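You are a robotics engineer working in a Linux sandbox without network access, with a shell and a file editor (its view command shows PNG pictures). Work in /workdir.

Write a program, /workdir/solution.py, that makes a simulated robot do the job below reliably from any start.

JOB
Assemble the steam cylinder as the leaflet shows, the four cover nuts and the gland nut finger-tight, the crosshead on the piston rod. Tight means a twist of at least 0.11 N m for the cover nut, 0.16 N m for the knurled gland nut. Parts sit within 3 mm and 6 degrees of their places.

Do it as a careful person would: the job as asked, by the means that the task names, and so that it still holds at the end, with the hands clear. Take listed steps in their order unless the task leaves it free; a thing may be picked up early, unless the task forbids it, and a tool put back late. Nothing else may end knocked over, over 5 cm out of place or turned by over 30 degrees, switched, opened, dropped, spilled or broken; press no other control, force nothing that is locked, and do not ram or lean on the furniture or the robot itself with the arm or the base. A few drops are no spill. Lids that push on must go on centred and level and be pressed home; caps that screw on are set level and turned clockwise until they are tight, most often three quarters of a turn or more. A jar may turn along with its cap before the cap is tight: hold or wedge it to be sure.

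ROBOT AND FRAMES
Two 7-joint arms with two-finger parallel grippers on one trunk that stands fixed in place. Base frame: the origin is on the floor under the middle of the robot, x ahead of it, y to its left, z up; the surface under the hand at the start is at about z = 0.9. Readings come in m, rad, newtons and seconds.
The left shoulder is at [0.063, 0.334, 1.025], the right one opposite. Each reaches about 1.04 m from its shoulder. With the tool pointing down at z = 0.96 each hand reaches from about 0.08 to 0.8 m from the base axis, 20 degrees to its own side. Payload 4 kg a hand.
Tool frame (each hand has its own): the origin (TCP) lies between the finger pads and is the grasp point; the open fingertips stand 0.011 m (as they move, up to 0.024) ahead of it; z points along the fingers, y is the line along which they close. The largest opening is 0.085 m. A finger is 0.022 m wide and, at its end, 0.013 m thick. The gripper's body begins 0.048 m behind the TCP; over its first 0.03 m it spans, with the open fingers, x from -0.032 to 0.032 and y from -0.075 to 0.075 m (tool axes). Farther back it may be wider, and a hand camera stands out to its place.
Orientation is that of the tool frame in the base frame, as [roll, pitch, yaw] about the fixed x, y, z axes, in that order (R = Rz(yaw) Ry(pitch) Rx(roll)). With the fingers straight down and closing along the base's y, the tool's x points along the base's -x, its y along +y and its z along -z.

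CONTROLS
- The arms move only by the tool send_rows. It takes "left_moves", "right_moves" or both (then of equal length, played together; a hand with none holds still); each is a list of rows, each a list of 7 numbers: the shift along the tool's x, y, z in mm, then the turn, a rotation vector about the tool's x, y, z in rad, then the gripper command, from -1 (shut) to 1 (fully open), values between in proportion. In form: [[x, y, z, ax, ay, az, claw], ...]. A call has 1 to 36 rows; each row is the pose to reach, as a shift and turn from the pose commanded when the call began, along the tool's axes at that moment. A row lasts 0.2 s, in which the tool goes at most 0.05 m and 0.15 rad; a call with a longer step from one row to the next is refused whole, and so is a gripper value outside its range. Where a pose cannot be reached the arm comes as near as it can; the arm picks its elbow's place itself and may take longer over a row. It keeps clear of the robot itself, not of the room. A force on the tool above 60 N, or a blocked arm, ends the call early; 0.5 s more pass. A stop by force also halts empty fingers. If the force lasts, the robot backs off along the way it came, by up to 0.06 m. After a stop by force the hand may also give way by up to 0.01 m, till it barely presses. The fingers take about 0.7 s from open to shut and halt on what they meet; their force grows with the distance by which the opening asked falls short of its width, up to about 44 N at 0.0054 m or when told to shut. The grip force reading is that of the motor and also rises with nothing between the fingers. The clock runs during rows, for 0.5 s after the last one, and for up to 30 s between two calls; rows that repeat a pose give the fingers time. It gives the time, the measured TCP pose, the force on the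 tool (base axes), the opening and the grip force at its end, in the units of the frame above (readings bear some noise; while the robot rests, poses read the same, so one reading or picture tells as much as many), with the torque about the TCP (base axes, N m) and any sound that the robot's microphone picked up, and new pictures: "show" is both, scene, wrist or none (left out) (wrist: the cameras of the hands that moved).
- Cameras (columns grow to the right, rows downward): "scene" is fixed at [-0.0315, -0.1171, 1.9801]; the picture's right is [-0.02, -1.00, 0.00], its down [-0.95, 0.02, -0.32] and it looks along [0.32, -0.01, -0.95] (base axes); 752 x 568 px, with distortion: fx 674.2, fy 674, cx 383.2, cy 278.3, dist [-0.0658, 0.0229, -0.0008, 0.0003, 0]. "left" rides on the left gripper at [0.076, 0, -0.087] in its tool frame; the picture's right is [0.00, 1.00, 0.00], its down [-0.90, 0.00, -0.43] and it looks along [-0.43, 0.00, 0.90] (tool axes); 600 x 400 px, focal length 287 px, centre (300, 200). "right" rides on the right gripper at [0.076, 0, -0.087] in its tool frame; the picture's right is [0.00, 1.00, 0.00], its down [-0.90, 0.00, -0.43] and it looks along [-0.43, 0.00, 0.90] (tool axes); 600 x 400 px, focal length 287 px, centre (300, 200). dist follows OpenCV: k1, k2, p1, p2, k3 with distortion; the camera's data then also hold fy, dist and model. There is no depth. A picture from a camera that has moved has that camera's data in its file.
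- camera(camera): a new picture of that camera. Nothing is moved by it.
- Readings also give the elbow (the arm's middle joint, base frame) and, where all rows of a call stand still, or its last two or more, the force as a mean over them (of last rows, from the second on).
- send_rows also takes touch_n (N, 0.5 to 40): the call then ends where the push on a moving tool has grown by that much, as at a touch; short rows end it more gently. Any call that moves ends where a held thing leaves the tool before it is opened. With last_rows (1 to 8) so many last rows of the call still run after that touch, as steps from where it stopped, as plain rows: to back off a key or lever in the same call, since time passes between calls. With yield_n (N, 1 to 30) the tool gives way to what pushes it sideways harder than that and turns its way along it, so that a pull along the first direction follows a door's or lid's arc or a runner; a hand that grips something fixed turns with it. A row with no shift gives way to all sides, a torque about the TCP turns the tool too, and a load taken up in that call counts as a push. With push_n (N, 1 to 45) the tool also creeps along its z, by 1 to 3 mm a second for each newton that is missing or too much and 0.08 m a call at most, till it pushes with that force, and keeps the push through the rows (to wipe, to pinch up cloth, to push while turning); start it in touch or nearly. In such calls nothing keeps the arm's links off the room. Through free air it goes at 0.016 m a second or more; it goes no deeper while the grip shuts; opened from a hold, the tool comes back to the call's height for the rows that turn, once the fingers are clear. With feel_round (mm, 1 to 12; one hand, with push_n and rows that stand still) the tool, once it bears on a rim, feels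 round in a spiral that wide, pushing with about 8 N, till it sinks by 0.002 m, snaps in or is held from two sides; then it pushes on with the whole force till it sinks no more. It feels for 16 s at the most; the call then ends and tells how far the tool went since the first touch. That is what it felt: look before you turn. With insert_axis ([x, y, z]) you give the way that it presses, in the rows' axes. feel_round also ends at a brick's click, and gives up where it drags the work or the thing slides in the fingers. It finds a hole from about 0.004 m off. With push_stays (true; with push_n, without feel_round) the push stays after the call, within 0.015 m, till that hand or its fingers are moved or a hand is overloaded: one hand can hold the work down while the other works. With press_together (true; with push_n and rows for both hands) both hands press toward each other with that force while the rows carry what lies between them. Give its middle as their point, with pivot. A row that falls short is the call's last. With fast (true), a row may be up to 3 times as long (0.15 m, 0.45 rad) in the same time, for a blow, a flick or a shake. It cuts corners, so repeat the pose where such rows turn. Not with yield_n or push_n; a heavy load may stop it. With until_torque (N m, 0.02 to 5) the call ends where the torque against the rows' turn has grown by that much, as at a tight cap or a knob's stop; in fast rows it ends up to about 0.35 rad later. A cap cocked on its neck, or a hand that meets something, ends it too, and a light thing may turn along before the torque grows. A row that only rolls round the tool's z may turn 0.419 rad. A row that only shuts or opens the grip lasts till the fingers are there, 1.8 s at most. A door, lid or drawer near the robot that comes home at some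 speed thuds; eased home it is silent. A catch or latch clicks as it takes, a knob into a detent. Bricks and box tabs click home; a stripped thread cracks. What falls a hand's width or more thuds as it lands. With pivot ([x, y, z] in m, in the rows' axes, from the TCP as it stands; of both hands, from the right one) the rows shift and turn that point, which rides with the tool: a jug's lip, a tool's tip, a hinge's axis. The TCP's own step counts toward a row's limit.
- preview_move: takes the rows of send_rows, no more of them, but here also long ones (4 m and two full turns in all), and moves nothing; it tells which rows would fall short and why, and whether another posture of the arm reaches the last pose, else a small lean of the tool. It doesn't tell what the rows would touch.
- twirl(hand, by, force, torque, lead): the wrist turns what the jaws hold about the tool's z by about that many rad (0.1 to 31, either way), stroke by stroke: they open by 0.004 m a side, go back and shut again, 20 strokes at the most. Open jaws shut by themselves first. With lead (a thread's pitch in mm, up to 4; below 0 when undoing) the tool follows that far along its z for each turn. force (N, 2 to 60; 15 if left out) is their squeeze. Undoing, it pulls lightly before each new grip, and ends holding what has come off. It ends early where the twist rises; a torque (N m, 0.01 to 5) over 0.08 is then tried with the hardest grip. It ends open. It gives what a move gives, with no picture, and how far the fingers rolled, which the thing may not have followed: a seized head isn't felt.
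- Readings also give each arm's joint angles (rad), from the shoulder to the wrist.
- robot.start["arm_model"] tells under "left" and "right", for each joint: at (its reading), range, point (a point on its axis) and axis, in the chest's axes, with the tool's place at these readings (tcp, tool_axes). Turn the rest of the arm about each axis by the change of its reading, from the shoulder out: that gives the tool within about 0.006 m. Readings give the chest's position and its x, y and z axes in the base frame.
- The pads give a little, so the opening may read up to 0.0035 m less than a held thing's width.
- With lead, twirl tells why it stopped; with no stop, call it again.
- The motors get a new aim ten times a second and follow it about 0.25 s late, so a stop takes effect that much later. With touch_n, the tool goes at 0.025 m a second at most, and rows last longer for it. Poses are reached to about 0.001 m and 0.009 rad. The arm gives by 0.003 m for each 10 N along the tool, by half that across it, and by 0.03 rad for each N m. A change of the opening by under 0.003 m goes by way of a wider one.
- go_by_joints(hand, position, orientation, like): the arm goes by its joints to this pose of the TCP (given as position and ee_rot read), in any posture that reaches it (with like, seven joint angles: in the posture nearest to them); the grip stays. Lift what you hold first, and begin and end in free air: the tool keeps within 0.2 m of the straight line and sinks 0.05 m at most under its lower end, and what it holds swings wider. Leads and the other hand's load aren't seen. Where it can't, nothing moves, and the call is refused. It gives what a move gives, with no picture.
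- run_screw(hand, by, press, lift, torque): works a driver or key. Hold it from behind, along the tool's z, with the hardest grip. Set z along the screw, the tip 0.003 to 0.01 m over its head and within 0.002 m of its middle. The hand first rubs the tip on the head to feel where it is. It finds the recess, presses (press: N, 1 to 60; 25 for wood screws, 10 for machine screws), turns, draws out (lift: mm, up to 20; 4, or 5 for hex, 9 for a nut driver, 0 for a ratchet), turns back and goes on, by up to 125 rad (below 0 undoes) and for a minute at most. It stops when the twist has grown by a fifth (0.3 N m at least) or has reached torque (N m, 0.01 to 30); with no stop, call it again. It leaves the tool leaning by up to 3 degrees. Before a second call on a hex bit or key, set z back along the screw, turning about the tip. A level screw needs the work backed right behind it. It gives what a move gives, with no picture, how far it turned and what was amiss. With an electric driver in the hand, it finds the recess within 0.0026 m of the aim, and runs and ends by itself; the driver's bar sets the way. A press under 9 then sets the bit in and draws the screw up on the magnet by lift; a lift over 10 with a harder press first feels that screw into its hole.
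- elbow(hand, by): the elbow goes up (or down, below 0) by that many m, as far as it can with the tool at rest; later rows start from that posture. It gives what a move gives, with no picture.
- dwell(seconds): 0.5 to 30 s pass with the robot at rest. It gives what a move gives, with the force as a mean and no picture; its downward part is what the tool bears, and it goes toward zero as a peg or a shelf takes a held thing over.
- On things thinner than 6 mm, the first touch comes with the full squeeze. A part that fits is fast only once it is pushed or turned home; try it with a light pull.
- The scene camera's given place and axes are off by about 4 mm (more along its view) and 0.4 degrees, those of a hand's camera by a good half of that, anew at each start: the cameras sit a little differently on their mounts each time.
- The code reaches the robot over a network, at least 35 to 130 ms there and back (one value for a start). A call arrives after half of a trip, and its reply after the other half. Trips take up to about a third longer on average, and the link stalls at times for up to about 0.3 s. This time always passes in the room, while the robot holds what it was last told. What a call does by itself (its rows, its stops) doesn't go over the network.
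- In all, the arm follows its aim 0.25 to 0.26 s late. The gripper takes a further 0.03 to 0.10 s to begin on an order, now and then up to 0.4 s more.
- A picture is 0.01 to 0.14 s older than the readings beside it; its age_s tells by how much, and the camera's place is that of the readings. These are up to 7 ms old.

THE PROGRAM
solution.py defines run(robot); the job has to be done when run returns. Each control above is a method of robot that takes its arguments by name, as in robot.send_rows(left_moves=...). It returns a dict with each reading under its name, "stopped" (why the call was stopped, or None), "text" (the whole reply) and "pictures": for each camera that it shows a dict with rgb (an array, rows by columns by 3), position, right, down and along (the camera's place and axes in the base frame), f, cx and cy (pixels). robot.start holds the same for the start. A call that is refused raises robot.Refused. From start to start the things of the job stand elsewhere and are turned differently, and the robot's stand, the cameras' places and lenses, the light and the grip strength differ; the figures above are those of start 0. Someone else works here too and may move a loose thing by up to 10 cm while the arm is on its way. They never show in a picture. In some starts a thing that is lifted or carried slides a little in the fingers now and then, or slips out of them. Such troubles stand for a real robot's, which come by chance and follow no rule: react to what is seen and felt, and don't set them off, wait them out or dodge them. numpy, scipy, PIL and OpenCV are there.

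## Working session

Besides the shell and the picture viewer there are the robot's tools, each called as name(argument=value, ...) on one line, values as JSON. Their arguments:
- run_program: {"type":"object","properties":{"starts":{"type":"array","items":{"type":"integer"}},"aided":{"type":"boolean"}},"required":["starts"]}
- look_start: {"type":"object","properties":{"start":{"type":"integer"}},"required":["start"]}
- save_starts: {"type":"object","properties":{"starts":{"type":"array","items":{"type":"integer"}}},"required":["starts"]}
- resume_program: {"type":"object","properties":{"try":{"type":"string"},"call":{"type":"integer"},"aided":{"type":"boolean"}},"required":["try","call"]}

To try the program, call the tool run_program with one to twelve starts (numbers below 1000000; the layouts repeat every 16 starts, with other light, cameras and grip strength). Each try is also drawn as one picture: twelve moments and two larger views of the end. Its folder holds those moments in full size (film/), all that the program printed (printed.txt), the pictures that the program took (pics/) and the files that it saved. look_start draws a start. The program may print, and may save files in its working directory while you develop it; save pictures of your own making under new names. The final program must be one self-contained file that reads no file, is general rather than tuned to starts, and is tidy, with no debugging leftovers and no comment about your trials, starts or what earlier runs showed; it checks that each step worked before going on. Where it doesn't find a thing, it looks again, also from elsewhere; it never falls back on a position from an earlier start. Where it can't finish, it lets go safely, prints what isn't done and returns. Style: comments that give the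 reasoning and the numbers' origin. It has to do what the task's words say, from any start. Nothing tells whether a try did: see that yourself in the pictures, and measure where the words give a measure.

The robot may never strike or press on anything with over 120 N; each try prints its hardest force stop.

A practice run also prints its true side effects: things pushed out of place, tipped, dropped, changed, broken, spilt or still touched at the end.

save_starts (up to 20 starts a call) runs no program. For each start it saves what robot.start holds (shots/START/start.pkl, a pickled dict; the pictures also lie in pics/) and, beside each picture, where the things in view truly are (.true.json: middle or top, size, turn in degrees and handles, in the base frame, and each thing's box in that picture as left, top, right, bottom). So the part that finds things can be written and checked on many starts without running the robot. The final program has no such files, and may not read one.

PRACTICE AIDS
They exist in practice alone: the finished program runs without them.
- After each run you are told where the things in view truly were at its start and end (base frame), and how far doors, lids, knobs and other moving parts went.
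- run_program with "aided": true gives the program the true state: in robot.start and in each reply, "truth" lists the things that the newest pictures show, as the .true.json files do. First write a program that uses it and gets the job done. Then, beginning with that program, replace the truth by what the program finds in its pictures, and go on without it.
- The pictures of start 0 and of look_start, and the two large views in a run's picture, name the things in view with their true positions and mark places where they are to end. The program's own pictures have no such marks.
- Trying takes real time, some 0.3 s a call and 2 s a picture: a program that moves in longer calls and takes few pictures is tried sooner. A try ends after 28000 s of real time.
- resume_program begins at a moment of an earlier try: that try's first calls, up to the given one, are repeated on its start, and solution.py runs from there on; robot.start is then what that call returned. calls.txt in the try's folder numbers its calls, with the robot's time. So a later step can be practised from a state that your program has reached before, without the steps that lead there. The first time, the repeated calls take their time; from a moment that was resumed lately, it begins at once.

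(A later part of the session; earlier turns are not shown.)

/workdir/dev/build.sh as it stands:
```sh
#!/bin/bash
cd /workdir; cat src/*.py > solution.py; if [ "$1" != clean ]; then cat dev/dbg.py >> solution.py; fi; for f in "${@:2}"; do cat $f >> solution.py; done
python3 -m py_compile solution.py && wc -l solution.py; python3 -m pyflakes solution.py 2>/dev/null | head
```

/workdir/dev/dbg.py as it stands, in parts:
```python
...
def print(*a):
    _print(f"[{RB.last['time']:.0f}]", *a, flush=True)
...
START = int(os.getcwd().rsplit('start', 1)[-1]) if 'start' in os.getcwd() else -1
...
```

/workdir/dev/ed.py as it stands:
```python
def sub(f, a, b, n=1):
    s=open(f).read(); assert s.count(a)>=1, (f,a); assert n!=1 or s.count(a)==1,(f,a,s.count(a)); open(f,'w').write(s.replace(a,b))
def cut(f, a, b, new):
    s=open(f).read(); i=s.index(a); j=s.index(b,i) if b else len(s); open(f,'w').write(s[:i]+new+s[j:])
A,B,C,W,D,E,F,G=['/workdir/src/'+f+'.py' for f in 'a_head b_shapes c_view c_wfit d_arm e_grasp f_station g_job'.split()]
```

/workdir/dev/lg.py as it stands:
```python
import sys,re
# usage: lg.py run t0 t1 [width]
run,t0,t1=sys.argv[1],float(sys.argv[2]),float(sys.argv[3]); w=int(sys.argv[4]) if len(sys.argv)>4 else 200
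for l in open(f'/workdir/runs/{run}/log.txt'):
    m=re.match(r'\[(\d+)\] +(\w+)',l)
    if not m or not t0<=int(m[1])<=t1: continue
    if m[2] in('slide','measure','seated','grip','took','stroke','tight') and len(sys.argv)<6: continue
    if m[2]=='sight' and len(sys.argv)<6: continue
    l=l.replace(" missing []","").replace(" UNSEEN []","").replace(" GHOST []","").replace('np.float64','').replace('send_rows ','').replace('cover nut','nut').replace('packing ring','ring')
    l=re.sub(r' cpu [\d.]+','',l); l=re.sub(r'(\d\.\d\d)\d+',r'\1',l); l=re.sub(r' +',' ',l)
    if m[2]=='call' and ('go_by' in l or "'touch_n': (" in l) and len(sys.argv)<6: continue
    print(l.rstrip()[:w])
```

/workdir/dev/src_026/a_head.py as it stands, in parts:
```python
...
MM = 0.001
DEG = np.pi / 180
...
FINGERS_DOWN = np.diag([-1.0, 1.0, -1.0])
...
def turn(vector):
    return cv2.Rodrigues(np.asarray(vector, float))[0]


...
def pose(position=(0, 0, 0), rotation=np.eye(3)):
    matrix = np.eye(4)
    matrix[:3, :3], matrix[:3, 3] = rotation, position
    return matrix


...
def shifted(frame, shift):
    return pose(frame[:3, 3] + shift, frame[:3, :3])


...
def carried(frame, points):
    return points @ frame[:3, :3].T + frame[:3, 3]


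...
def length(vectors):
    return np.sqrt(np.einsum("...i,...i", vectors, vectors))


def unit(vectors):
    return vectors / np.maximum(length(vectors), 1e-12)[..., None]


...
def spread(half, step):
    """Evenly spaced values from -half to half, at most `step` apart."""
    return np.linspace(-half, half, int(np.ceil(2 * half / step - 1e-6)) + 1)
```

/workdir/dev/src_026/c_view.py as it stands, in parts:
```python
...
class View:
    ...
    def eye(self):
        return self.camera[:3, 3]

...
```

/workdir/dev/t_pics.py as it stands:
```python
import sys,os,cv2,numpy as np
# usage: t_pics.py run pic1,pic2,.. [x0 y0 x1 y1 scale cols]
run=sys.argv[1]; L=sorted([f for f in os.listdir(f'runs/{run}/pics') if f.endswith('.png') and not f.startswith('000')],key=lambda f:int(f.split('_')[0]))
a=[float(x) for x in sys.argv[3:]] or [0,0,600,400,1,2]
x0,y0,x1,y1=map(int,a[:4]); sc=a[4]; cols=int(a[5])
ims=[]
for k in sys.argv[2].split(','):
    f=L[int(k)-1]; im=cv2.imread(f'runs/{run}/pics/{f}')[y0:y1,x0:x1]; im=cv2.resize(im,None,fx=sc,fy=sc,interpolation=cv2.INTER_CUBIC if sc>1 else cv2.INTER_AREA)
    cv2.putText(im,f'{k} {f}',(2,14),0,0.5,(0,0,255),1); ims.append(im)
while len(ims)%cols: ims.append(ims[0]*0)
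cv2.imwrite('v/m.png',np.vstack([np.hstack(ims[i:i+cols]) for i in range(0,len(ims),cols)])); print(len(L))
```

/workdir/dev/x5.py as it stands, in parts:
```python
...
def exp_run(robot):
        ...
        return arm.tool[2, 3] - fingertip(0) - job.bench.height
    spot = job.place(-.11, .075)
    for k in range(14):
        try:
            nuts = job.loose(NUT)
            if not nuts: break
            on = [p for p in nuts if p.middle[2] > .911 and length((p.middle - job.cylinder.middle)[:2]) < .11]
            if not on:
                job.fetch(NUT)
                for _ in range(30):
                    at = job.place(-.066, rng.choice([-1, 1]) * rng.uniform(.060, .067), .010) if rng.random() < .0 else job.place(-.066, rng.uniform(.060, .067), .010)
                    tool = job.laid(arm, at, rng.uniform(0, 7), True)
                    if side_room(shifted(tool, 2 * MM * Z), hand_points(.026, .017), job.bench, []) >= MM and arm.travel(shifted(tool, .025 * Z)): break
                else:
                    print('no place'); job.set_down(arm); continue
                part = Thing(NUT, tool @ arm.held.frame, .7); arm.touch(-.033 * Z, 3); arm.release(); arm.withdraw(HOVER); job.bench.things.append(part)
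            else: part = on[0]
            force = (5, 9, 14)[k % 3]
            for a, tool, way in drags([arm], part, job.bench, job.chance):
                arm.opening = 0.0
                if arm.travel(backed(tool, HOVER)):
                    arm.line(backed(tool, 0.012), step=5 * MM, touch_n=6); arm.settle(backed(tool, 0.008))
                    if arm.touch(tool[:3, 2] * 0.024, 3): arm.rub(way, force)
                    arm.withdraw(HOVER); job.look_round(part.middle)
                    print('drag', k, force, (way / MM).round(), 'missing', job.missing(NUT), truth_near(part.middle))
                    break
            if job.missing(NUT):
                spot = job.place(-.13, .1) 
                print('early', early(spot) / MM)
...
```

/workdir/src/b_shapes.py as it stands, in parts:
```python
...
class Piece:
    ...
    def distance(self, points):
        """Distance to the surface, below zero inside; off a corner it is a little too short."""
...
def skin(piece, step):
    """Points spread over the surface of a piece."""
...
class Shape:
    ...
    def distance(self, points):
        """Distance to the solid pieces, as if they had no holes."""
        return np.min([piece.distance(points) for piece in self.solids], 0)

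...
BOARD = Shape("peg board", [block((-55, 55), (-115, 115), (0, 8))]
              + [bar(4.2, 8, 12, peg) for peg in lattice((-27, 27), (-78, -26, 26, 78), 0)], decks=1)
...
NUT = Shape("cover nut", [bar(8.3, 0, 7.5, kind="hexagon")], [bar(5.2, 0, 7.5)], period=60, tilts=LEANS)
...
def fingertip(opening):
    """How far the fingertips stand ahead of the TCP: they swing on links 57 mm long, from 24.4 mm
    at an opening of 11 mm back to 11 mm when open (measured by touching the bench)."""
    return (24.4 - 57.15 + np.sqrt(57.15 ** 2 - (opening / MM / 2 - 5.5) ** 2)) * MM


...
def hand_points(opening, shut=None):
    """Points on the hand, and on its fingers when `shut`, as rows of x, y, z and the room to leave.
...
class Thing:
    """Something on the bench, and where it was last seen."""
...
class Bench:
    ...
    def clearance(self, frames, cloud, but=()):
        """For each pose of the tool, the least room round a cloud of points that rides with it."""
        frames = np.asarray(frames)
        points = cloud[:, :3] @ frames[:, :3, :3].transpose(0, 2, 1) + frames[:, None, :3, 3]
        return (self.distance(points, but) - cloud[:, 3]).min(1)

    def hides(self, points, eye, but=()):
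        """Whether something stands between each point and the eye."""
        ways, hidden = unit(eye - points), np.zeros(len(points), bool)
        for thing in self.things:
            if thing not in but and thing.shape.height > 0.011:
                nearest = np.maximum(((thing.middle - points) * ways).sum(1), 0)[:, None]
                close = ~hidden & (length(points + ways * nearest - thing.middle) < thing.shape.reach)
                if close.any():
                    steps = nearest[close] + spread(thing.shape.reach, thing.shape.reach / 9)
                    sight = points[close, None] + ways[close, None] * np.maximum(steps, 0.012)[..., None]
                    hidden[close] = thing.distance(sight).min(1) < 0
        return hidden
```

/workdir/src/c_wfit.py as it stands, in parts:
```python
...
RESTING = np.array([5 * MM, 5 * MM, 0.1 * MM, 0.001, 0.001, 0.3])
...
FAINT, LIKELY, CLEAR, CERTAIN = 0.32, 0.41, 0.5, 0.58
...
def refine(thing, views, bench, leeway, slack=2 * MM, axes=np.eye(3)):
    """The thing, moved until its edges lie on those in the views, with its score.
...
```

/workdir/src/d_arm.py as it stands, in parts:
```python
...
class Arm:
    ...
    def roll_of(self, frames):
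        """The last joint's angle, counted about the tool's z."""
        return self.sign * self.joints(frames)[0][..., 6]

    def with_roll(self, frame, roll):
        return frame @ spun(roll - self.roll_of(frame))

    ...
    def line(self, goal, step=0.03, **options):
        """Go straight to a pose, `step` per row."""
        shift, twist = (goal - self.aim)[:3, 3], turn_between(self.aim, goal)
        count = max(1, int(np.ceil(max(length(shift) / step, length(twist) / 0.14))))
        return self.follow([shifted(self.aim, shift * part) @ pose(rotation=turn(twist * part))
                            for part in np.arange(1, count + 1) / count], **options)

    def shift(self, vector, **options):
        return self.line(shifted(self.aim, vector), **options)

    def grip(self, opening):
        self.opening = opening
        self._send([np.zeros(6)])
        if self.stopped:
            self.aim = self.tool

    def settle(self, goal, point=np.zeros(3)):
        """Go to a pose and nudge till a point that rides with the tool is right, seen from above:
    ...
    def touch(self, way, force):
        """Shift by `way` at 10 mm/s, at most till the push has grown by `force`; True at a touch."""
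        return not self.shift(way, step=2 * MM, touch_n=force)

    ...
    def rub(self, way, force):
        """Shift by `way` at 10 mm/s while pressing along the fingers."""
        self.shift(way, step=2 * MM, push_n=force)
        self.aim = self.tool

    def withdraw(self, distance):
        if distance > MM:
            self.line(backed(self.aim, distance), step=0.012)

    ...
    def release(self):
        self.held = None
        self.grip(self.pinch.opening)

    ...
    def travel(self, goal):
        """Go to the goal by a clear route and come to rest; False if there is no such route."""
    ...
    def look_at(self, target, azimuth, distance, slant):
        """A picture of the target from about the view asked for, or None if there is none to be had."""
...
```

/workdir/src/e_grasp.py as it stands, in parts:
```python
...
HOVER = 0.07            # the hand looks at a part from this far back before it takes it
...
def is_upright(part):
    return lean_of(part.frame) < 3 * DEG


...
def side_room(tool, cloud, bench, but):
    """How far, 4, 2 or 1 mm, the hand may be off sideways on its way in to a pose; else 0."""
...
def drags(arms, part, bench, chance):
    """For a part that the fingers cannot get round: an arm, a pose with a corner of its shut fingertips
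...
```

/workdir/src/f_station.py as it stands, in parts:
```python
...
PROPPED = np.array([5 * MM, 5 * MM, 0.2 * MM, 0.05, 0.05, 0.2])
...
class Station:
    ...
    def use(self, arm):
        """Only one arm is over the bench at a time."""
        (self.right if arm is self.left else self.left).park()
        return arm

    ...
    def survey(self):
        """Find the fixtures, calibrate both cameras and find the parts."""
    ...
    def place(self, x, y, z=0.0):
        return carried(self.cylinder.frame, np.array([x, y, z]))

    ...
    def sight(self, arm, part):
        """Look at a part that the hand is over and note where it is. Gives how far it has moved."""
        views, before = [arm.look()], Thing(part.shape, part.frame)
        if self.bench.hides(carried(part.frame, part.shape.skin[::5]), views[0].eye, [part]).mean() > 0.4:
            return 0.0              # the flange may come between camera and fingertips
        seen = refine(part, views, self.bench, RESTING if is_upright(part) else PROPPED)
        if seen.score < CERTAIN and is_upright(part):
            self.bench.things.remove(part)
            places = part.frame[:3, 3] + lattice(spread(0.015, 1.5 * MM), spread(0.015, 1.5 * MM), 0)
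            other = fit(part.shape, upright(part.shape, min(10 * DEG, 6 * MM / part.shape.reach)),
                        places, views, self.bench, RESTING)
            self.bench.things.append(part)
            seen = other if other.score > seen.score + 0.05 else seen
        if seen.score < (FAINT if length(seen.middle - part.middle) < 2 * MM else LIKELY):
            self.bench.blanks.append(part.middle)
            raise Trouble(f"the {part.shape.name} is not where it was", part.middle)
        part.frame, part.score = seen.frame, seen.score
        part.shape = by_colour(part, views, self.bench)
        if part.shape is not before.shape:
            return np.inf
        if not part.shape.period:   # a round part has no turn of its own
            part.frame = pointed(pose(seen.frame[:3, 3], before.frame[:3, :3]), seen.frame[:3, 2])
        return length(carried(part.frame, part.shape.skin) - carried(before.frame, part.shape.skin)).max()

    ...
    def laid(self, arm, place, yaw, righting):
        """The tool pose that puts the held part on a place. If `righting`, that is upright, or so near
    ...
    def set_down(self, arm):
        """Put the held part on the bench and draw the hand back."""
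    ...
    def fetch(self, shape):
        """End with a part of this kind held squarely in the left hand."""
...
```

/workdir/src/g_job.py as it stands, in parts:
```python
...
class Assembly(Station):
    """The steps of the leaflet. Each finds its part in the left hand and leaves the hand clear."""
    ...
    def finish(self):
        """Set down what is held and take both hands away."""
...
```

run_program(starts=[221,228], aided=true)

```text
start 221: the program ran to its end; ended at 695 s after 328 calls; force stops 0; side effects: none; picture: runs/033_start221/film.png
truly, at the start (base frame, m): piston with rod middle [0.544, 0.007, 0.972], turned 99.0 degrees; copper gasket middle [0.311, 0.21, 0.915], turned -90.0 degrees; back cover middle [0.52, 0.341, 0.922], turned -129.0 degrees; neck bush middle [0.525, 0.103, 0.904], turned 15.0 degrees; packing ring middle [0.294, 0.079, 0.904], turned 85.0 degrees; packing ring middle [0.267, -0.033, 0.904], turned -32.0 degrees; crosshead middle [0.312, -0.447, 0.927], turned 14.0 degrees; cover nut middle [0.468, -0.051, 0.909], turned -70.0 degrees; cover nut middle [0.441, 0.097, 0.914], turned -92.0 degrees; cover nut middle [0.309, -0.236, 0.912], turned 14.0 degrees; cover nut middle [0.313, -0.323, 0.912], turned 91.0 degrees; knurled gland nut middle [0.318, -0.377, 0.908], turned 6.0 degrees; cylinder leaflet middle [0.502, -0.33, 1.033], turned -90.0 degrees; job card middle [0.686, 0.03, 0.9], turned -84.0 degrees; ink pad middle [0.686, -0.14, 0.908], turned -90.0 degrees; ear defenders middle [0.846, 0.01, 1.318], turned 90.0 degrees
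truly, at the end (base frame, m): piston with rod middle [0.544, 0.007, 0.972], turned 99.0 degrees; copper gasket middle [0.311, 0.21, 0.915], turned -90.0 degrees; back cover middle [0.52, 0.341, 0.922], turned -129.0 degrees; neck bush middle [0.525, 0.103, 0.904], turned 15.0 degrees; packing ring middle [0.294, 0.079, 0.904], turned 85.0 degrees; packing ring middle [0.267, -0.033, 0.904], turned -32.0 degrees; crosshead middle [0.312, -0.447, 0.927], turned 14.0 degrees; cover nut middle [0.424, -0.093, 0.904], turned -79.0 degrees; cover nut middle [0.491, 0.195, 0.904], turned 135.0 degrees; cover nut middle [0.309, -0.236, 0.912], turned 14.0 degrees; cover nut middle [0.313, -0.323, 0.912], turned 91.0 degrees; knurled gland nut middle [0.318, -0.377, 0.908], turned 6.0 degrees; chip brush middle [0.386, -0.71, 0.908], turned 5.0 degrees; cylinder leaflet middle [0.502, -0.33, 1.033], turned -90.0 degrees
truly, parts that move: vice screw bar turns from 0 (shut) to 200 (open) degrees: 0 at the start, 0 to 0 on the way, 0 at the end; vice jaw slides from 0 (shut) to 80 (open) mm: 0 at the start, 0 to 0 on the way, 0 at the end; second fitting bench drawer slides from 0 (shut) to 445 (open) mm: 0 at the start, 0 to 0 on the way, 0 at the end; left fitting bench drawer slides from 0 (shut) to 445 (open) mm: 0 at the start, 0 to 0 on the way, 0 at the end
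[169] drag 0 5 [ 9. 29.  0.] missing 0 [([41, 83, 8], 39)]
[354] trouble the cover nut is not where it was
[388] trouble the cover nut is not where it was
[434] trouble the cover nut is not where it was
[479] trouble the cover nut is not where it was
[514] no place
[534] no place
[555] no place
[576] no place
[596] no place
[617] no place
[637] no place
[657] no place
[677] no place

start 228: the program ran to its end; ended at 390 s after 231 calls; force stops 0; side effects: none; picture: runs/033_start228/film.png
truly, at the start (base frame, m): piston with rod middle [0.581, 0.219, 0.972], turned -134.0 degrees; copper gasket middle [0.311, 0.31, 0.915], turned -90.0 degrees; back cover middle [0.495, 0.417, 0.922], turned 144.0 degrees; neck bush middle [0.411, 0.262, 0.904], turned -63.0 degrees; packing ring middle [0.428, 0.02, 0.904], turned -156.0 degrees; packing ring middle [0.34, -0.29, 0.904], turned -12.0 degrees; crosshead middle [0.349, -0.22, 0.935], turned 61.0 degrees; cover nut middle [0.496, 0.235, 0.904], turned -168.0 degrees; cover nut middle [0.533, 0.107, 0.904], turned 172.0 degrees; cover nut middle [0.374, -0.149, 0.904], turned -129.0 degrees; cover nut middle [0.25, 0.03, 0.904], turned 10.0 degrees; knurled gland nut middle [0.279, -0.329, 0.908], turned 87.0 degrees; cylinder leaflet middle [0.502, -0.23, 1.033], turned -90.0 degrees; ink pad middle [0.686, -0.04, 0.908], turned -90.0 degrees; second fitting bench drawer middle [0.418, -0.173, 0.777], slid to 0.0 (shut 0.0, open 0.445)
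truly, at the end (base frame, m): piston with rod middle [0.581, 0.219, 0.972], turned -134.0 degrees; copper gasket middle [0.311, 0.31, 0.915], turned -90.0 degrees; back cover middle [0.495, 0.417, 0.922], turned 144.0 degrees; neck bush middle [0.411, 0.262, 0.904], turned -63.0 degrees; packing ring middle [0.34, -0.29, 0.904], turned -12.0 degrees; crosshead middle [0.349, -0.22, 0.935], turned 61.0 degrees; cover nut middle [0.48, 0.26, 0.904], turned -165.0 degrees; cover nut middle [0.534, 0.291, 0.904], turned -166.0 degrees; cover nut middle [0.374, -0.149, 0.904], turned -129.0 degrees; cover nut middle [0.25, 0.03, 0.904], turned 10.0 degrees; knurled gland nut middle [0.279, -0.329, 0.908], turned 87.0 degrees; vice jaw middle [0.211, 0.57, 0.97], slid to 0.0 (shut 0.0, open 0.08); vice screw bar middle [0.136, 0.57, 0.946], turned to 0.0 degrees (shut 0.0, open 200.0); chip brush middle [0.386, -0.61, 0.908], turned 5.0 degrees; safety goggles middle [0.336, -0.87, 0.937], turned -80.0 degrees
truly, parts that move: second fitting bench drawer slides from 0 (shut) to 445 (open) mm: 0 at the start, 0 to 0 on the way, 0 at the end; vice jaw slides from 0 (shut) to 80 (open) mm: 0 at the start, 0 to 0 on the way, 0 at the end; vice screw bar turns from 0 (shut) to 200 (open) degrees: 0 at the start, 0 to 0 on the way, 0 at the end; left fitting bench drawer slides from 0 (shut) to 445 (open) mm: 0 at the start, 0 to 0 on the way, 0 at the end
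[130] no place
[154] no place
[172] no place
[192] no place
[210] no place
[229] no place
[247] no place
[266] no place
[284] no place
[303] no place
[322] no place
[342] no place
[360] no place
[379] no place
```

```bash
cd /workdir; python3 dev/lg.py 033_start221 80 515 200 all | grep -v "slide\|seated\|go_by" | cut -c1-200 | head -60
```

```text
[89] measure leaflet 0.78 [-0.5 -0.5 0.2]
[89] stock 15 gasket[-95, 180, 15] 0.81 cover[114, 311, 22] 0.70 piston[138, -23, 73] 0.74 nut[-87, -408, 7] 0.76 crosshead[-93, -478, 27] 0.68 ring[-139, -63, 4] 0.76 ring[-112, 49, 4] 0.76 bush[120,
[89] survey [404.7 29.8 900. ] 0.12 leaflet[97, -361, 133] 0.52 ['board[-99, -240, 6] 0.43'] MB 368
[143] call 64 left {'touch_n': 3} row 8 TOUCH F [-0.3 0.4 1.4] at [443.6 106.2 941.4]
[169] stock 19 nut[40, 83, 8]T39 0.53
[169] take nut[40, 83, 8]T39 0.53 left cost 14.35 lean 9.39
[185] sight nut[41, 83, 8]T39 0.67 pic 20 moved 0.81 true-est [ 0.7 0.3 -0.2] tilt 39 dyaw 2 z 0.9
[188] sight nut[40, 83, 8]T39 0.69 pic 21 moved 0.63 true-est [ 0.8 0. -0.3] tilt 39 dyaw 4 z 0.9
[194] took True 19.60
[209] call 87 left {'touch_n': (3.73)} row 14 TOUCH F [ 1.3 -0.3 0.8] at [439.5 162.8 926.7]
[212] set down nut[37, 130, 4] 1.00
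[222] drag nut[62, -81, 9]T43 0.56 left z [ 51.7 33.5 -78.8] x [ 14. -94.1 -30.8] way [-18.1 -23.9 0. ]
[230] call 96 left {'touch_n': 3} row 5 TOUCH F [-0.2 -1. 1.8] at [458.1 -51. 941.8]
[254] stock 25 nut[37, 130, 4] 1.00 nut[65, -85, 4] 0.71
[267] drag nut[65, -85, 4] 0.71 left z [ 54.1 29.4 -78.8] x [ 6.7 -94.9 -30.8] way [-19.9 -22.5 0. ]
[273] call 113 left {'touch_n': 3} row 6 TOUCH F [-0.4 0.1 1.7] at [462.3 -53.5 933.6]
[297] stock 29 nut[47, -105, 4] 0.71
[311] drag nut[47, -105, 4] 0.71 left z [ 60.6 11.1 -78.8] x [ 54.4 -78.1 30.8] way [-25.9 -15.2 0. ]
[318] call 130 left {'touch_n': 3} row 6 TOUCH F [-0.3 0.3 1. ] at [447.4 -82.9 933.8]
[345] stock 33 nut[18, -123, 4] 0.71
[345] take nut[18, -123, 4] 0.71 left cost 10.04 lean 0.00
[349] sight nut[18, -123, 4] 0.68 pic 34 moved 0.57 true-est [ 1.3 -0.3 0.2] tilt 0 dyaw 0 z 0.9
[352] TROUBLE the nut is not where it was pic 35 call 147
[376] stock 39
[376] take nut[18, -123, 4] 0.61 left cost 13.03 lean 0.00
[383] sight nut[18, -123, 4] 0.69 pic 40 moved 0.49 true-est [ 1.3 -0.3 0.2] tilt 0 dyaw 0 z 0.9
[386] TROUBLE the nut is not where it was pic 41 call 161
[410] stock 45
[410] take nut[18, -123, 4] 0.53 left cost 16.03 lean 0.00
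[429] sight nut[18, -123, 4] 0.69 pic 46 moved 0.40 true-est [1.4 0. 0.2] tilt 0 dyaw -0 z 0.9
[432] TROUBLE the nut is not where it was pic 47 call 175
[458] stock 51
[458] take nut[37, 130, 4] 1.00 left cost 0.03 lean 0.00
[473] sight nut[36, 130, 4] 0.71 pic 52 moved 1.26 true-est [ 1.4 -0.2 0.3] tilt 0 dyaw 2 z 0.9
[477] TROUBLE the nut is not where it was pic 53 call 191
[501] stock 57 nut[84, 180, 4] 0.70
[501] take nut[84, 180, 4] 0.70 left cost 0.00 lean 0.00
[504] sight nut[84, 180, 4] 0.67 pic 58 moved 0.38 true-est [1.2 0.1 0.3] tilt 0 dyaw 2 z 0.9
[508] sight nut[84, 180, 4] 0.70 pic 59 moved 0.48 true-est [1.3 0.6 0.3] tilt 0 dyaw 1 z 0.9
[512] grip nut 0.64 pic 60 d [ 1.4 -0.1 -0. ] turn [-0. 0.1 -0.4] true-est [0.5 0.6 0.2] tilt 0 dyaw -0 z 0.9 w 16.70
[514] took True 16.70
```

```bash
cd /workdir; python3 dev/t_pics.py 033_start221 34,35,41,47 150 120 450 370 1.5 4
```

```text
84
```

View /workdir/v/m.png

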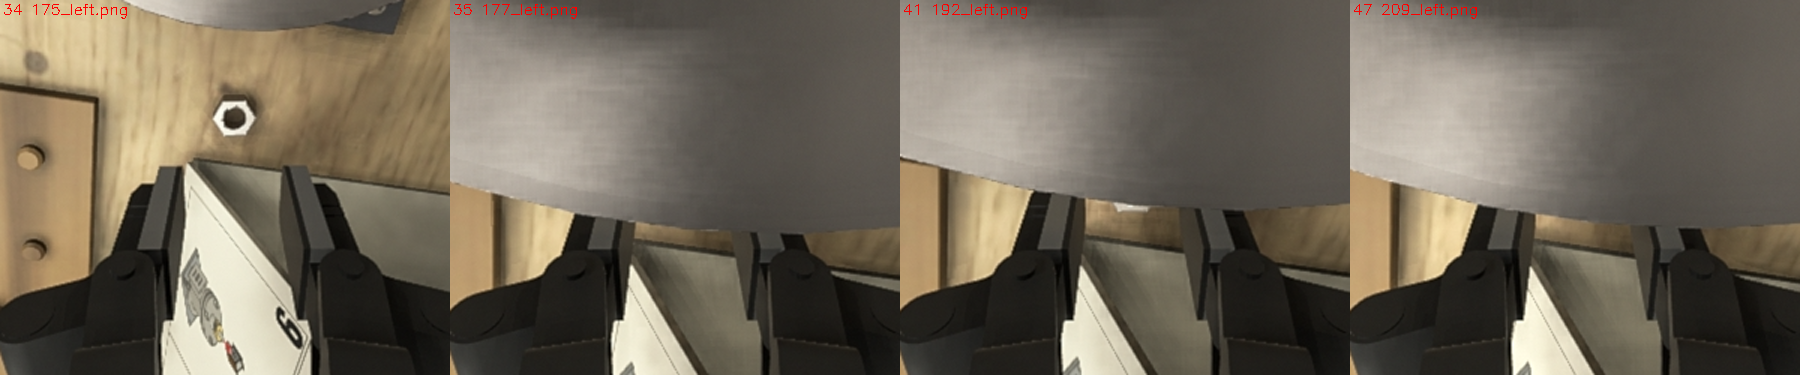

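```bash
cd /workdir; python3 - <<'E'
exec(open('dev/ed.py').read())
sub(B,'''    def hides(self, points, eye, but=()):
        """Whether something stands between each point and the eye."""''','''    def hides(self, points, eye, but=(), spare=0.0):
        """Whether something stands between each point and the eye, or within an angle `spare` of that line."""''')
sub(B,'''                    steps = nearest[close] + spread(thing.shape.reach, thing.shape.reach / 9)
                    sight = points[close, None] + ways[close, None] * np.maximum(steps, 0.012)[..., None]
                    hidden[close] = thing.distance(sight).min(1) < 0
''','''                    steps = np.maximum(nearest[close] + spread(thing.shape.reach, thing.shape.reach / 9), 0.012)
                    sight = points[close, None] + ways[close, None] * steps[..., None]
                    hidden[close] = (thing.distance(sight) < spare * steps).any(1)
''')
sub(F,'''        if self.bench.hides(carried(part.frame, part.shape.skin[::5]), views[0].eye, [part]).mean() > 0.4:
            return 0.0              # the flange may come between camera and fingertips
        seen = refine(part, views, self.bench, RESTING if is_upright(part) else PROPPED)
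''','''        seen = refine(part, views, self.bench, RESTING if is_upright(part) else PROPPED)
        # The flange may come between camera and fingertips; so near the lens, 1 mm of it hides much.
        body, spare = carried(part.frame, part.shape.skin[::5]), 4 * DEG * (seen.score < CLEAR)
        if self.bench.hides(body, views[0].eye, [part], spare).mean() > 0.4:
            return 0.0
''')
s=open('dev/x5.py').read()
i=s.index("            on = ["); j=s.index("            force = ")
s=s[:i]+'''            job.fetch(NUT)
            board = [t for t in job.bench.things if t.shape is BOARD][0]
            for _ in range(30):
                at = carried(board.frame, np.array([rng.uniform(-.01, .01), .107, .008]))
                tool = job.laid(arm, at, rng.uniform(0, 7), True)
                if side_room(shifted(tool, 2 * MM * Z), hand_points(.026, .017), job.bench, []) >= MM and arm.travel(shifted(tool, .025 * Z)): break
            else:
                print('no place'); job.set_down(arm); continue
            part = Thing(NUT, tool @ arm.held.frame, .7); arm.touch(-.033 * Z, 3); arm.release(); arm.withdraw(HOVER); job.bench.things.append(part)
'''+s[j:]
s=s.replace("for a, tool, way in drags([arm], part, job.bench, job.chance):","for a, tool, way in drags([arm], part, job.bench, job.chance):\n                way = .03 * unit(Y + rng.uniform(-.5, .1) * X)\n                if tool[1, 2] > 0 or job.bench.clearance([shifted(tool, way)], hand_points(0.0), [part])[0] < 0: continue")
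s=s.replace("(5, 9, 14)","(5, 10, 16)")
open('dev/x5.py','w').write(s)
E
dev/build.sh x dev/x5.py
```

```text
2172 solution.py
```

run_program(starts=[227,225], aided=true)

```text
start 227: the program ran to its end; ended at 673 s after 348 calls; force stops 0; side effects: none; picture: runs/034_start227/film.png
truly, at the start (base frame, m): piston with rod middle [0.654, 0.279, 0.972], turned 107.0 degrees; copper gasket middle [0.411, 0.36, 0.915], turned -90.0 degrees; back cover middle [0.52, 0.538, 0.922], turned 75.0 degrees; neck bush middle [0.39, 0.126, 0.904], turned 162.0 degrees; packing ring middle [0.386, 0.213, 0.904], turned -58.0 degrees; packing ring middle [0.39, 0.01, 0.912], turned -38.0 degrees; crosshead middle [0.36, -0.236, 0.927], turned -153.0 degrees; cover nut middle [0.403, -0.079, 0.912], turned -176.0 degrees; cover nut middle [0.599, 0.073, 0.904], turned -40.0 degrees; cover nut middle [0.476, -0.125, 0.904], turned 2.0 degrees; cover nut middle [0.501, 0.07, 0.904], turned -126.0 degrees; knurled gland nut middle [0.424, -0.198, 0.908], turned -90.0 degrees; cylinder leaflet middle [0.602, -0.18, 1.033], turned -90.0 degrees; second fitting bench drawer middle [0.518, -0.123, 0.777], slid to 0.0 (shut 0.0, open 0.445); vice jaw middle [0.311, 0.62, 0.97], slid to 0.0 (shut 0.0, open 0.08)
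truly, at the end (base frame, m): piston with rod middle [0.654, 0.279, 0.972], turned 107.0 degrees; copper gasket middle [0.411, 0.36, 0.915], turned -90.0 degrees; back cover middle [0.52, 0.538, 0.922], turned 75.0 degrees; neck bush middle [0.39, 0.126, 0.904], turned 162.0 degrees; packing ring middle [0.386, 0.214, 0.904], turned -58.0 degrees; packing ring middle [0.39, 0.01, 0.912], turned -38.0 degrees; crosshead middle [0.36, -0.236, 0.927], turned -153.0 degrees; cover nut middle [0.403, -0.079, 0.912], turned -176.0 degrees; cover nut middle [0.418, 0.039, 0.912], turned 174.0 degrees; cover nut middle [0.476, -0.125, 0.904], turned 2.0 degrees; cover nut middle [0.513, 0.315, 0.904], turned 45.0 degrees; knurled gland nut middle [0.424, -0.198, 0.908], turned -90.0 degrees; vice jaw middle [0.311, 0.62, 0.97], slid to 0.0 (shut 0.0, open 0.08); vice screw bar middle [0.236, 0.62, 0.946], turned to 0.0 degrees (shut 0.0, open 200.0); chip brush middle [0.486, -0.56, 0.908], turned 5.0 degrees; safety goggles middle [0.436, -0.82, 0.937], turned -80.0 degrees
truly, parts that move: second fitting bench drawer slides from 0 (shut) to 445 (open) mm: 0 at the start, 0 to 0 on the way, 0 at the end; vice jaw slides from 0 (shut) to 80 (open) mm: 0 at the start, 0 to 0 on the way, 0 at the end; left fitting bench drawer slides from 0 (shut) to 445 (open) mm: 0 at the start, 0 to 0 on the way, 0 at the end; vice screw bar turns from 0 (shut) to 200 (open) degrees: 0 at the start, 0 to 0 on the way, 0 at the end
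[176] drag 0 5 [-11.  28.   0.] missing 0 [([-103, -118, 8], 36)]
[277] drag 1 10 [-10.  28.   0.] missing 1 [([-107, -109, 12], 0), ([-104, -109, 4], 0)]
[298] early -0.23472993695228261
[305] press10 3.565270063047632
[315] rub10 7.6652700630476245
[322] press25 -0.23472993695228261
[340] missing 0
[456] drag 2 16 [-7. 29.  0.] missing 0 [([-89, -141, 12], 0), ([-104, -98, 4], 0)]
[468] no place
[490] no place
[509] no place
[528] no place
[547] no place
[565] no place
[583] no place
[601] no place
[619] no place
[638] no place
[656] no place

start 225: the program ran to its end; ended at 1560 s after 665 calls; force stops 0; side effects: cy nut is still touched; picture: runs/034_start225/film.png
truly, at the start (base frame, m): piston with rod middle [0.539, 0.337, 0.972], turned -7.0 degrees; copper gasket middle [0.261, 0.41, 0.915], turned -90.0 degrees; back cover middle [0.472, 0.562, 0.922], turned -148.0 degrees; neck bush middle [0.372, 0.127, 0.904], turned 166.0 degrees; packing ring middle [0.491, 0.151, 0.904], turned -44.0 degrees; packing ring middle [0.481, 0.203, 0.904], turned 169.0 degrees; crosshead middle [0.222, -0.3, 0.927], turned 2.0 degrees; cover nut middle [0.326, -0.01, 0.904], turned 100.0 degrees; cover nut middle [0.307, 0.045, 0.912], turned -120.0 degrees; cover nut middle [0.242, 0.235, 0.904], turned -115.0 degrees; cover nut middle [0.268, -0.081, 0.912], turned 121.0 degrees; knurled gland nut middle [0.221, -0.201, 0.908], turned 147.0 degrees; cylinder leaflet middle [0.452, -0.13, 1.033], turned -90.0 degrees; rubber stamp middle [0.636, -0.07, 0.939], turned -90.0 degrees; ink pad middle [0.636, 0.06, 0.908], turned -90.0 degrees; pipe wrench middle [0.803, -0.07, 1.241], turned -161.0 degrees
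truly, at the end (base frame, m): piston with rod middle [0.539, 0.337, 0.972], turned -7.0 degrees; copper gasket middle [0.261, 0.41, 0.915], turned -90.0 degrees; back cover middle [0.472, 0.562, 0.922], turned -148.0 degrees; neck bush middle [0.372, 0.127, 0.904], turned 166.0 degrees; packing ring middle [0.491, 0.151, 0.904], turned -44.0 degrees; packing ring middle [0.481, 0.203, 0.904], turned 169.0 degrees; crosshead middle [0.222, -0.3, 0.927], turned 2.0 degrees; cover nut middle [0.121, 0.082, 0.744], turned -25.0 degrees; cover nut middle [0.307, 0.045, 0.912], turned -120.0 degrees; cover nut middle [0.255, 0.128, 0.904], turned 71.0 degrees; cover nut middle [0.2, 0.117, 0.904], turned 48.0 degrees; knurled gland nut middle [0.221, -0.201, 0.908], turned 147.0 degrees; vice jaw middle [0.161, 0.67, 0.97], slid to 0.0 (shut 0.0, open 0.08); vice screw bar middle [0.086, 0.67, 0.946], turned to 0.0 degrees (shut 0.0, open 200.0); chip brush middle [0.336, -0.51, 0.908], turned 5.0 degrees; safety goggles middle [0.286, -0.77, 0.937], turned -80.0 degrees
truly, parts that move: vice jaw slides from 0 (shut) to 80 (open) mm: 0 at the start, 0 to 0 on the way, 0 at the end; bench grinder wheels turns from 0 (shut) to 180 (open) degrees: 0 at the start, 0 to 0 on the way, 0 at the end; second fitting bench drawer slides from 0 (shut) to 445 (open) mm: 0 at the start, 0 to 0 on the way, 0 at the end; vice screw bar turns from 0 (shut) to 200 (open) degrees: 0 at the start, 0 to 0 on the way, 0 at the end
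[248] drag 0 5 [ 3. 30.  0.] missing 0 [([-49, -186, 12], 0), ([-96, -118, 8], 29)]
[352] drag 1 10 [-2. 30.  0.] missing 0 [([-49, -186, 12], 0), ([-107, -116, 4], 0)]
[447] drag 2 16 [-10.  28.   0.] missing 0 [([-49, -186, 12], 0), ([-109, -119, 8], 31)]
[524] drag 3 5 [ 2. 30.  0.] missing 0 [([-93, -120, 9], 34), ([-49, -186, 12], 0), ([-111, -114, 4], 0)]
[551] trouble the fingers shut to 3 mm on the cover nut
[586] trouble the fingers could not get round the cover nut
[710] drag 6 5 [ 3. 30.  0.] missing 1 [([-49, -186, 12], 0), ([-92, -119, 8], 32)]
[728] early -0.23472993695228261
[735] press10 -0.23472993695228261
[756] missing 1
[832] drag 7 10 [-12.  27.   0.] missing 1 [([-49, -186, 12], 0), ([-92, -119, 8], 32), ([-112, -119, 8], 32)]
[853] early -0.4347299369523716
[861] press10 -0.23472993695228261
[884] missing 1
[916] trouble the fingers could not get round the cover nut
[1147] drag 9 5 [-12.  27.   0.] missing 2 [([-49, -186, 12], 0), ([-112, -108, 12], 0), ([-116, -108, 4], 0)]
[1169] early -0.23472993695228261
[1177] press10 -0.13472993695229363
[1201] missing 2
[1300] drag 10 10 [ 1. 30.  0.] missing 1 [([-49, -186, 12], 0), ([-101, -120, 9], 35), ([-115, -108, 4], 0)]
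[1321] early -0.3347299369523826
[1329] press10 -0.3347299369523826
[1349] missing 1
[1412] no place
[1432] no place
[1499] drag 13 10 [-6. 29.  0.] missing 1 [([-49, -186, 12], 0), ([-101, -103, 4], 0), ([-156, -114, 4], 0)]
[1520] early -0.13472993695229363
[1528] press10 -0.3347299369523826
[1549] missing 1
```

```bash
cd /workdir; python3 dev/lg.py 034_start225 500 1210 230 | grep -v "slide\|seated\|go_by" | cut -c1-230 | head -70
```

```text
[503] call 227 left {'touch_n': 3} row 6 TOUCH F [-0.3 -0.4 1.2] at [263.8 94.5 941.6]
[524] stock 53 nut[-111, -113, 4] 0.66 nut[-111, -114, 10]T23 0.50 UNSEEN [('nut', [-93, -120, 9], 34)] GHOST ['nut[-111, -114, 10]T23 0.50']
[524] take nut[-111, -114, 10]T23 0.50 left cost 10.79 lean 7.04
[546] call 243 left {'touch_n': 4} row 8 TOUCH F [-0.8 0.2 1.8] at [242.2 114.9 934.7]
[550] TROUBLE the fingers shut to 3 mm on the nut pic 55 call 246
[567] stock 59 nut[-117, -112, 4] 0.68 missing ['nut'] UNSEEN [('nut', [-136, -133, 200], 32), ('nut', [-92, -140, 200], 32), ('nut', [-86, -96, 201], 32), ('nut', [-130, -88, 201], 32)]
[567] take nut[-117, -112, 4] 0.68 left cost 10.02 lean 0.00
[584] call 261 left {'touch_n': 4} row 4 TOUCH F [ 0.8 -0.3 0.4] at [240.4 125.1 933.3]
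[584] TROUBLE the fingers could not get round the nut pic 61 call 261
[594] SOUND 264 ['heard: thud, thud']
[609] stock 65 missing ['nut'] UNSEEN [('nut', [-235, -149, -156], 180)]
[609] take nut[-117, -111, 4] 0.70 left cost 13.02 lean 0.00
[647] set down nut[7, 135, 4] 1.00
[647] take nut[7, 135, 4] 1.00 left cost 0.08 lean 0.00
[668] call 298 left {'touch_n': 3} row 15 TOUCH F [ 0.3 -0.5 0.8] at [263.9 94.1 932.4]
[690] call 307 left {'touch_n': 3} row 7 TOUCH F [ 0. -0.8 -0.4] at [257.4 95.6 941.6]
[710] stock 74 nut[-92, -118, 5]T25 0.49 missing ['nut'] UNSEEN [('nut', [-235, -149, -156], 180)]
[728] call 320 left {'touch_n': 3} row 13 TOUCH F [0.1 0.1 0.7] at [226.2 330.7 923.9]
[730] call 321 left {'touch_n': 10} row 4 TOUCH F [-0.1 0.3 1.2] at [225.7 330.8 923.9]
[735] call 324 left {'touch_n': 3} row 12 TOUCH F [ 1.1 -0.6 0.8] at [225.8 300.7 923.9]
[756] stock 78 missing ['nut'] UNSEEN [('nut', [-235, -149, -156], 180)]
[756] take nut[-88, -311, 11] 0.54 left cost 0.18 lean 0.00
[781] call 344 left {'touch_n': 4} row 8 TOUCH F [-1.3 0.5 0.5] at [267.3 -79.5 931.8]
[794] call 350 left {'touch_n': 3} row 15 TOUCH F [-0.4 -0.1 0.8] at [249.9 97.7 933. ]
[811] call 359 left {'touch_n': 3} row 7 TOUCH F [-0.5 -0.8 1.3] at [250.5 94.6 941.4]
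[832] stock 85 nut[-113, -117, 4] 0.46 missing ['nut'] UNSEEN [('nut', [-235, -149, -156], 180)]
[853] call 375 left {'touch_n': 3} row 12 TOUCH F [ 0.4 -0.6 -0.2] at [227.6 329.4 923.7]
[854] call 376 left {'touch_n': 10} row 4 TOUCH F [0. 0.1 0.1] at [227.6 329.4 923.7]
[861] call 380 left {'touch_n': 3} row 13 TOUCH F [-0.5 -0.4 0.8] at [224.8 300.6 923.9]
[884] stock 89 missing ['nut'] UNSEEN [('nut', [-235, -149, -156], 180)]
[884] take nut[-92, -118, 5]T25 0.49 left cost 15.47 lean 12.78
[914] call 398 left {'touch_n': 4} row 7 TOUCH F [-1. 0.3 1.1] at [264.3 122.8 934.6]
[914] TROUBLE the fingers could not get round the nut pic 91 call 398
[936] stock 95 missing ['nut'] UNSEEN [('nut', [-235, -149, -156], 180)]
[982] drag nut[-92, -118, 4] 0.45 right z [ 42.6 -44.5 -78.8] x [-89.8 -31.5 -30.8] way [-12.1 27.5 0. ]
[993] call 420 right {'touch_n': 3} row 12 (right hand): TOUCH F [0.8 0.5 0.5] at [261.4 123.6 936.8]
[1045] stock 99 nut[-92, -116, 9]T12 0.53 missing ['nut'] UNSEEN [('nut', [-235, -149, -156], 180)]
[1045] take nut[-92, -116, 9]T12 0.53 left cost 9.08 lean 11.73
[1073] call 445 left {'touch_n': 4} row 7 TOUCH F [-0.1 0.6 1.1] at [267.9 122.6 929. ]
[1087] set down nut[7, 135, 4] 1.00
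[1087] take nut[7, 135, 4] 1.00 left cost 0.00 lean 0.00
[1107] call 463 left {'touch_n': 3} row 15 TOUCH F [ 0.4 -0.8 1.1] at [257.2 98.1 932.3]
[1126] call 472 left {'touch_n': 3} row 7 TOUCH F [-0.6 0. 0.3] at [256.8 94.3 941.5]
[1147] stock 108 nut[-112, -107, 12]T7 0.56 missing ['nut'] UNSEEN [('nut', [-235, -149, -156], 180), ('nut', [-116, -108, 4], 0)]
[1169] call 489 left {'touch_n': 3} row 13 TOUCH F [ 0.1 -0.2 0.6] at [226.3 330. 923.9]
[1171] call 490 left {'touch_n': 10} row 3 TOUCH F [-0.2 0.5 0.3] at [226.4 329.8 923.9]
[1177] call 493 left {'touch_n': 3} row 13 TOUCH F [ 0.3 -0.1 1. ] at [226.7 299.5 924. ]
[1201] stock 112 missing ['nut'] UNSEEN [('nut', [-235, -149, -156], 180), ('nut', [-116, -108, 4], 0)]
[1201] take nut[-112, -107, 12]T7 0.56 left cost 6.71 lean 6.08
```

```bash
cd /workdir; cat > dev/x5.py <<'E'

# wedge experiment
def exp_run(robot):
    job = Assembly(robot); job.survey(); arm = job.use(job.left); rng = np.random.default_rng(START)
    home = job.place(0, .135)
    def early(spot, roll=0.):
        tool = arm.with_roll(pose(spot + (fingertip(arm.opening) + .02) * Z, FINGERS_DOWN), roll)
        arm.line(shifted(tool, .015 * Z), step=.02); arm.line(tool); arm.touch(-.026 * Z, 3)
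        return arm.tool[2, 3] - fingertip(arm.width) - job.bench.height
    def find_nut(p):
        arm.opening = .04
        V = [arm.look_at(p, az, .22, 20 * DEG) for az in (1.57,)]
        T = [t for t in RB.truth if t['name'] == 'cover nut' and length(t['centre'] - p) < .1]
        return min(T, key=lambda t: length(t['centre'] - p)) if T else None
    job.fetch(NUT); part = job.set_down(arm); home = part.middle * (1, 1, 0) + .9 * Z; job.bench.things.remove(part); print('home', home - job.cylinder.middle)
    for k in range(36):
        t = find_nut(home)
        if t is None: print('lost'); break
        c = np.array(t['centre']) + (-.0007, -.0003, 0)
        pitch, rollx, force, shut = rng.choice([15, 22, 30, 38]) * DEG, rng.uniform(-15, 15) * DEG, rng.choice([5, 10, 20]), rng.random() < .5
        way = unit((home - c) * (1, 1, 0) + rng.normal(0, .004, 3) * (1, 1, 0))
        arm.opening = .02
        R = turn(rng.uniform(.5, 2.6) * Z) @ FINGERS_DOWN @ turn(pitch * Y) @ turn(rollx * X)
        edges = np.array([[sx * .011, sy * (.01 + .00365), fingertip(.02)] for sx in (-1, 1) for sy in (-1, 1)])
        e = edges[(edges @ R[2]).argmin()]
        tool = pose(c * (1, 1, 0) + .9075 * Z - R @ e, R)
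        if not arm.travel(shifted(tool, .02 * Z)): continue
        arm.settle(shifted(tool, .006 * Z)); arm.touch(-.016 * Z, force); arm.rub(way * .006, force)
        if shut: arm.grip(0.0); arm.grip(.02)
        arm.shift(.035 * Z, step=.012)
        spot = c * (1, 1, 0) + job.bench.height * Z + .05 * unit(Y + (home - c) * (1, 1, 0) * 10)
        roll = arm.roll_of(arm.aim); e0 = early(spot, roll); out = [round(e0 / MM, 1)]
        if e0 > .003:
            for n in range(4):
                arm.rub(.02 * X * (-1) ** n, 20); arm.withdraw(.03); spot = spot + .025 * Y * (1 if n % 2 else -1) * (n + 1) * .8
                e1 = early(spot, roll); out.append(round(e1 / MM, 1))
                if e1 < .003: break
        arm.withdraw(.05)
        print(k, round(pitch / DEG), round(rollx / DEG), force, shut, out)
    job.finish()
_run = exp_run
E
dev/build.sh x dev/x5.py
```

```text
2165 solution.py
```

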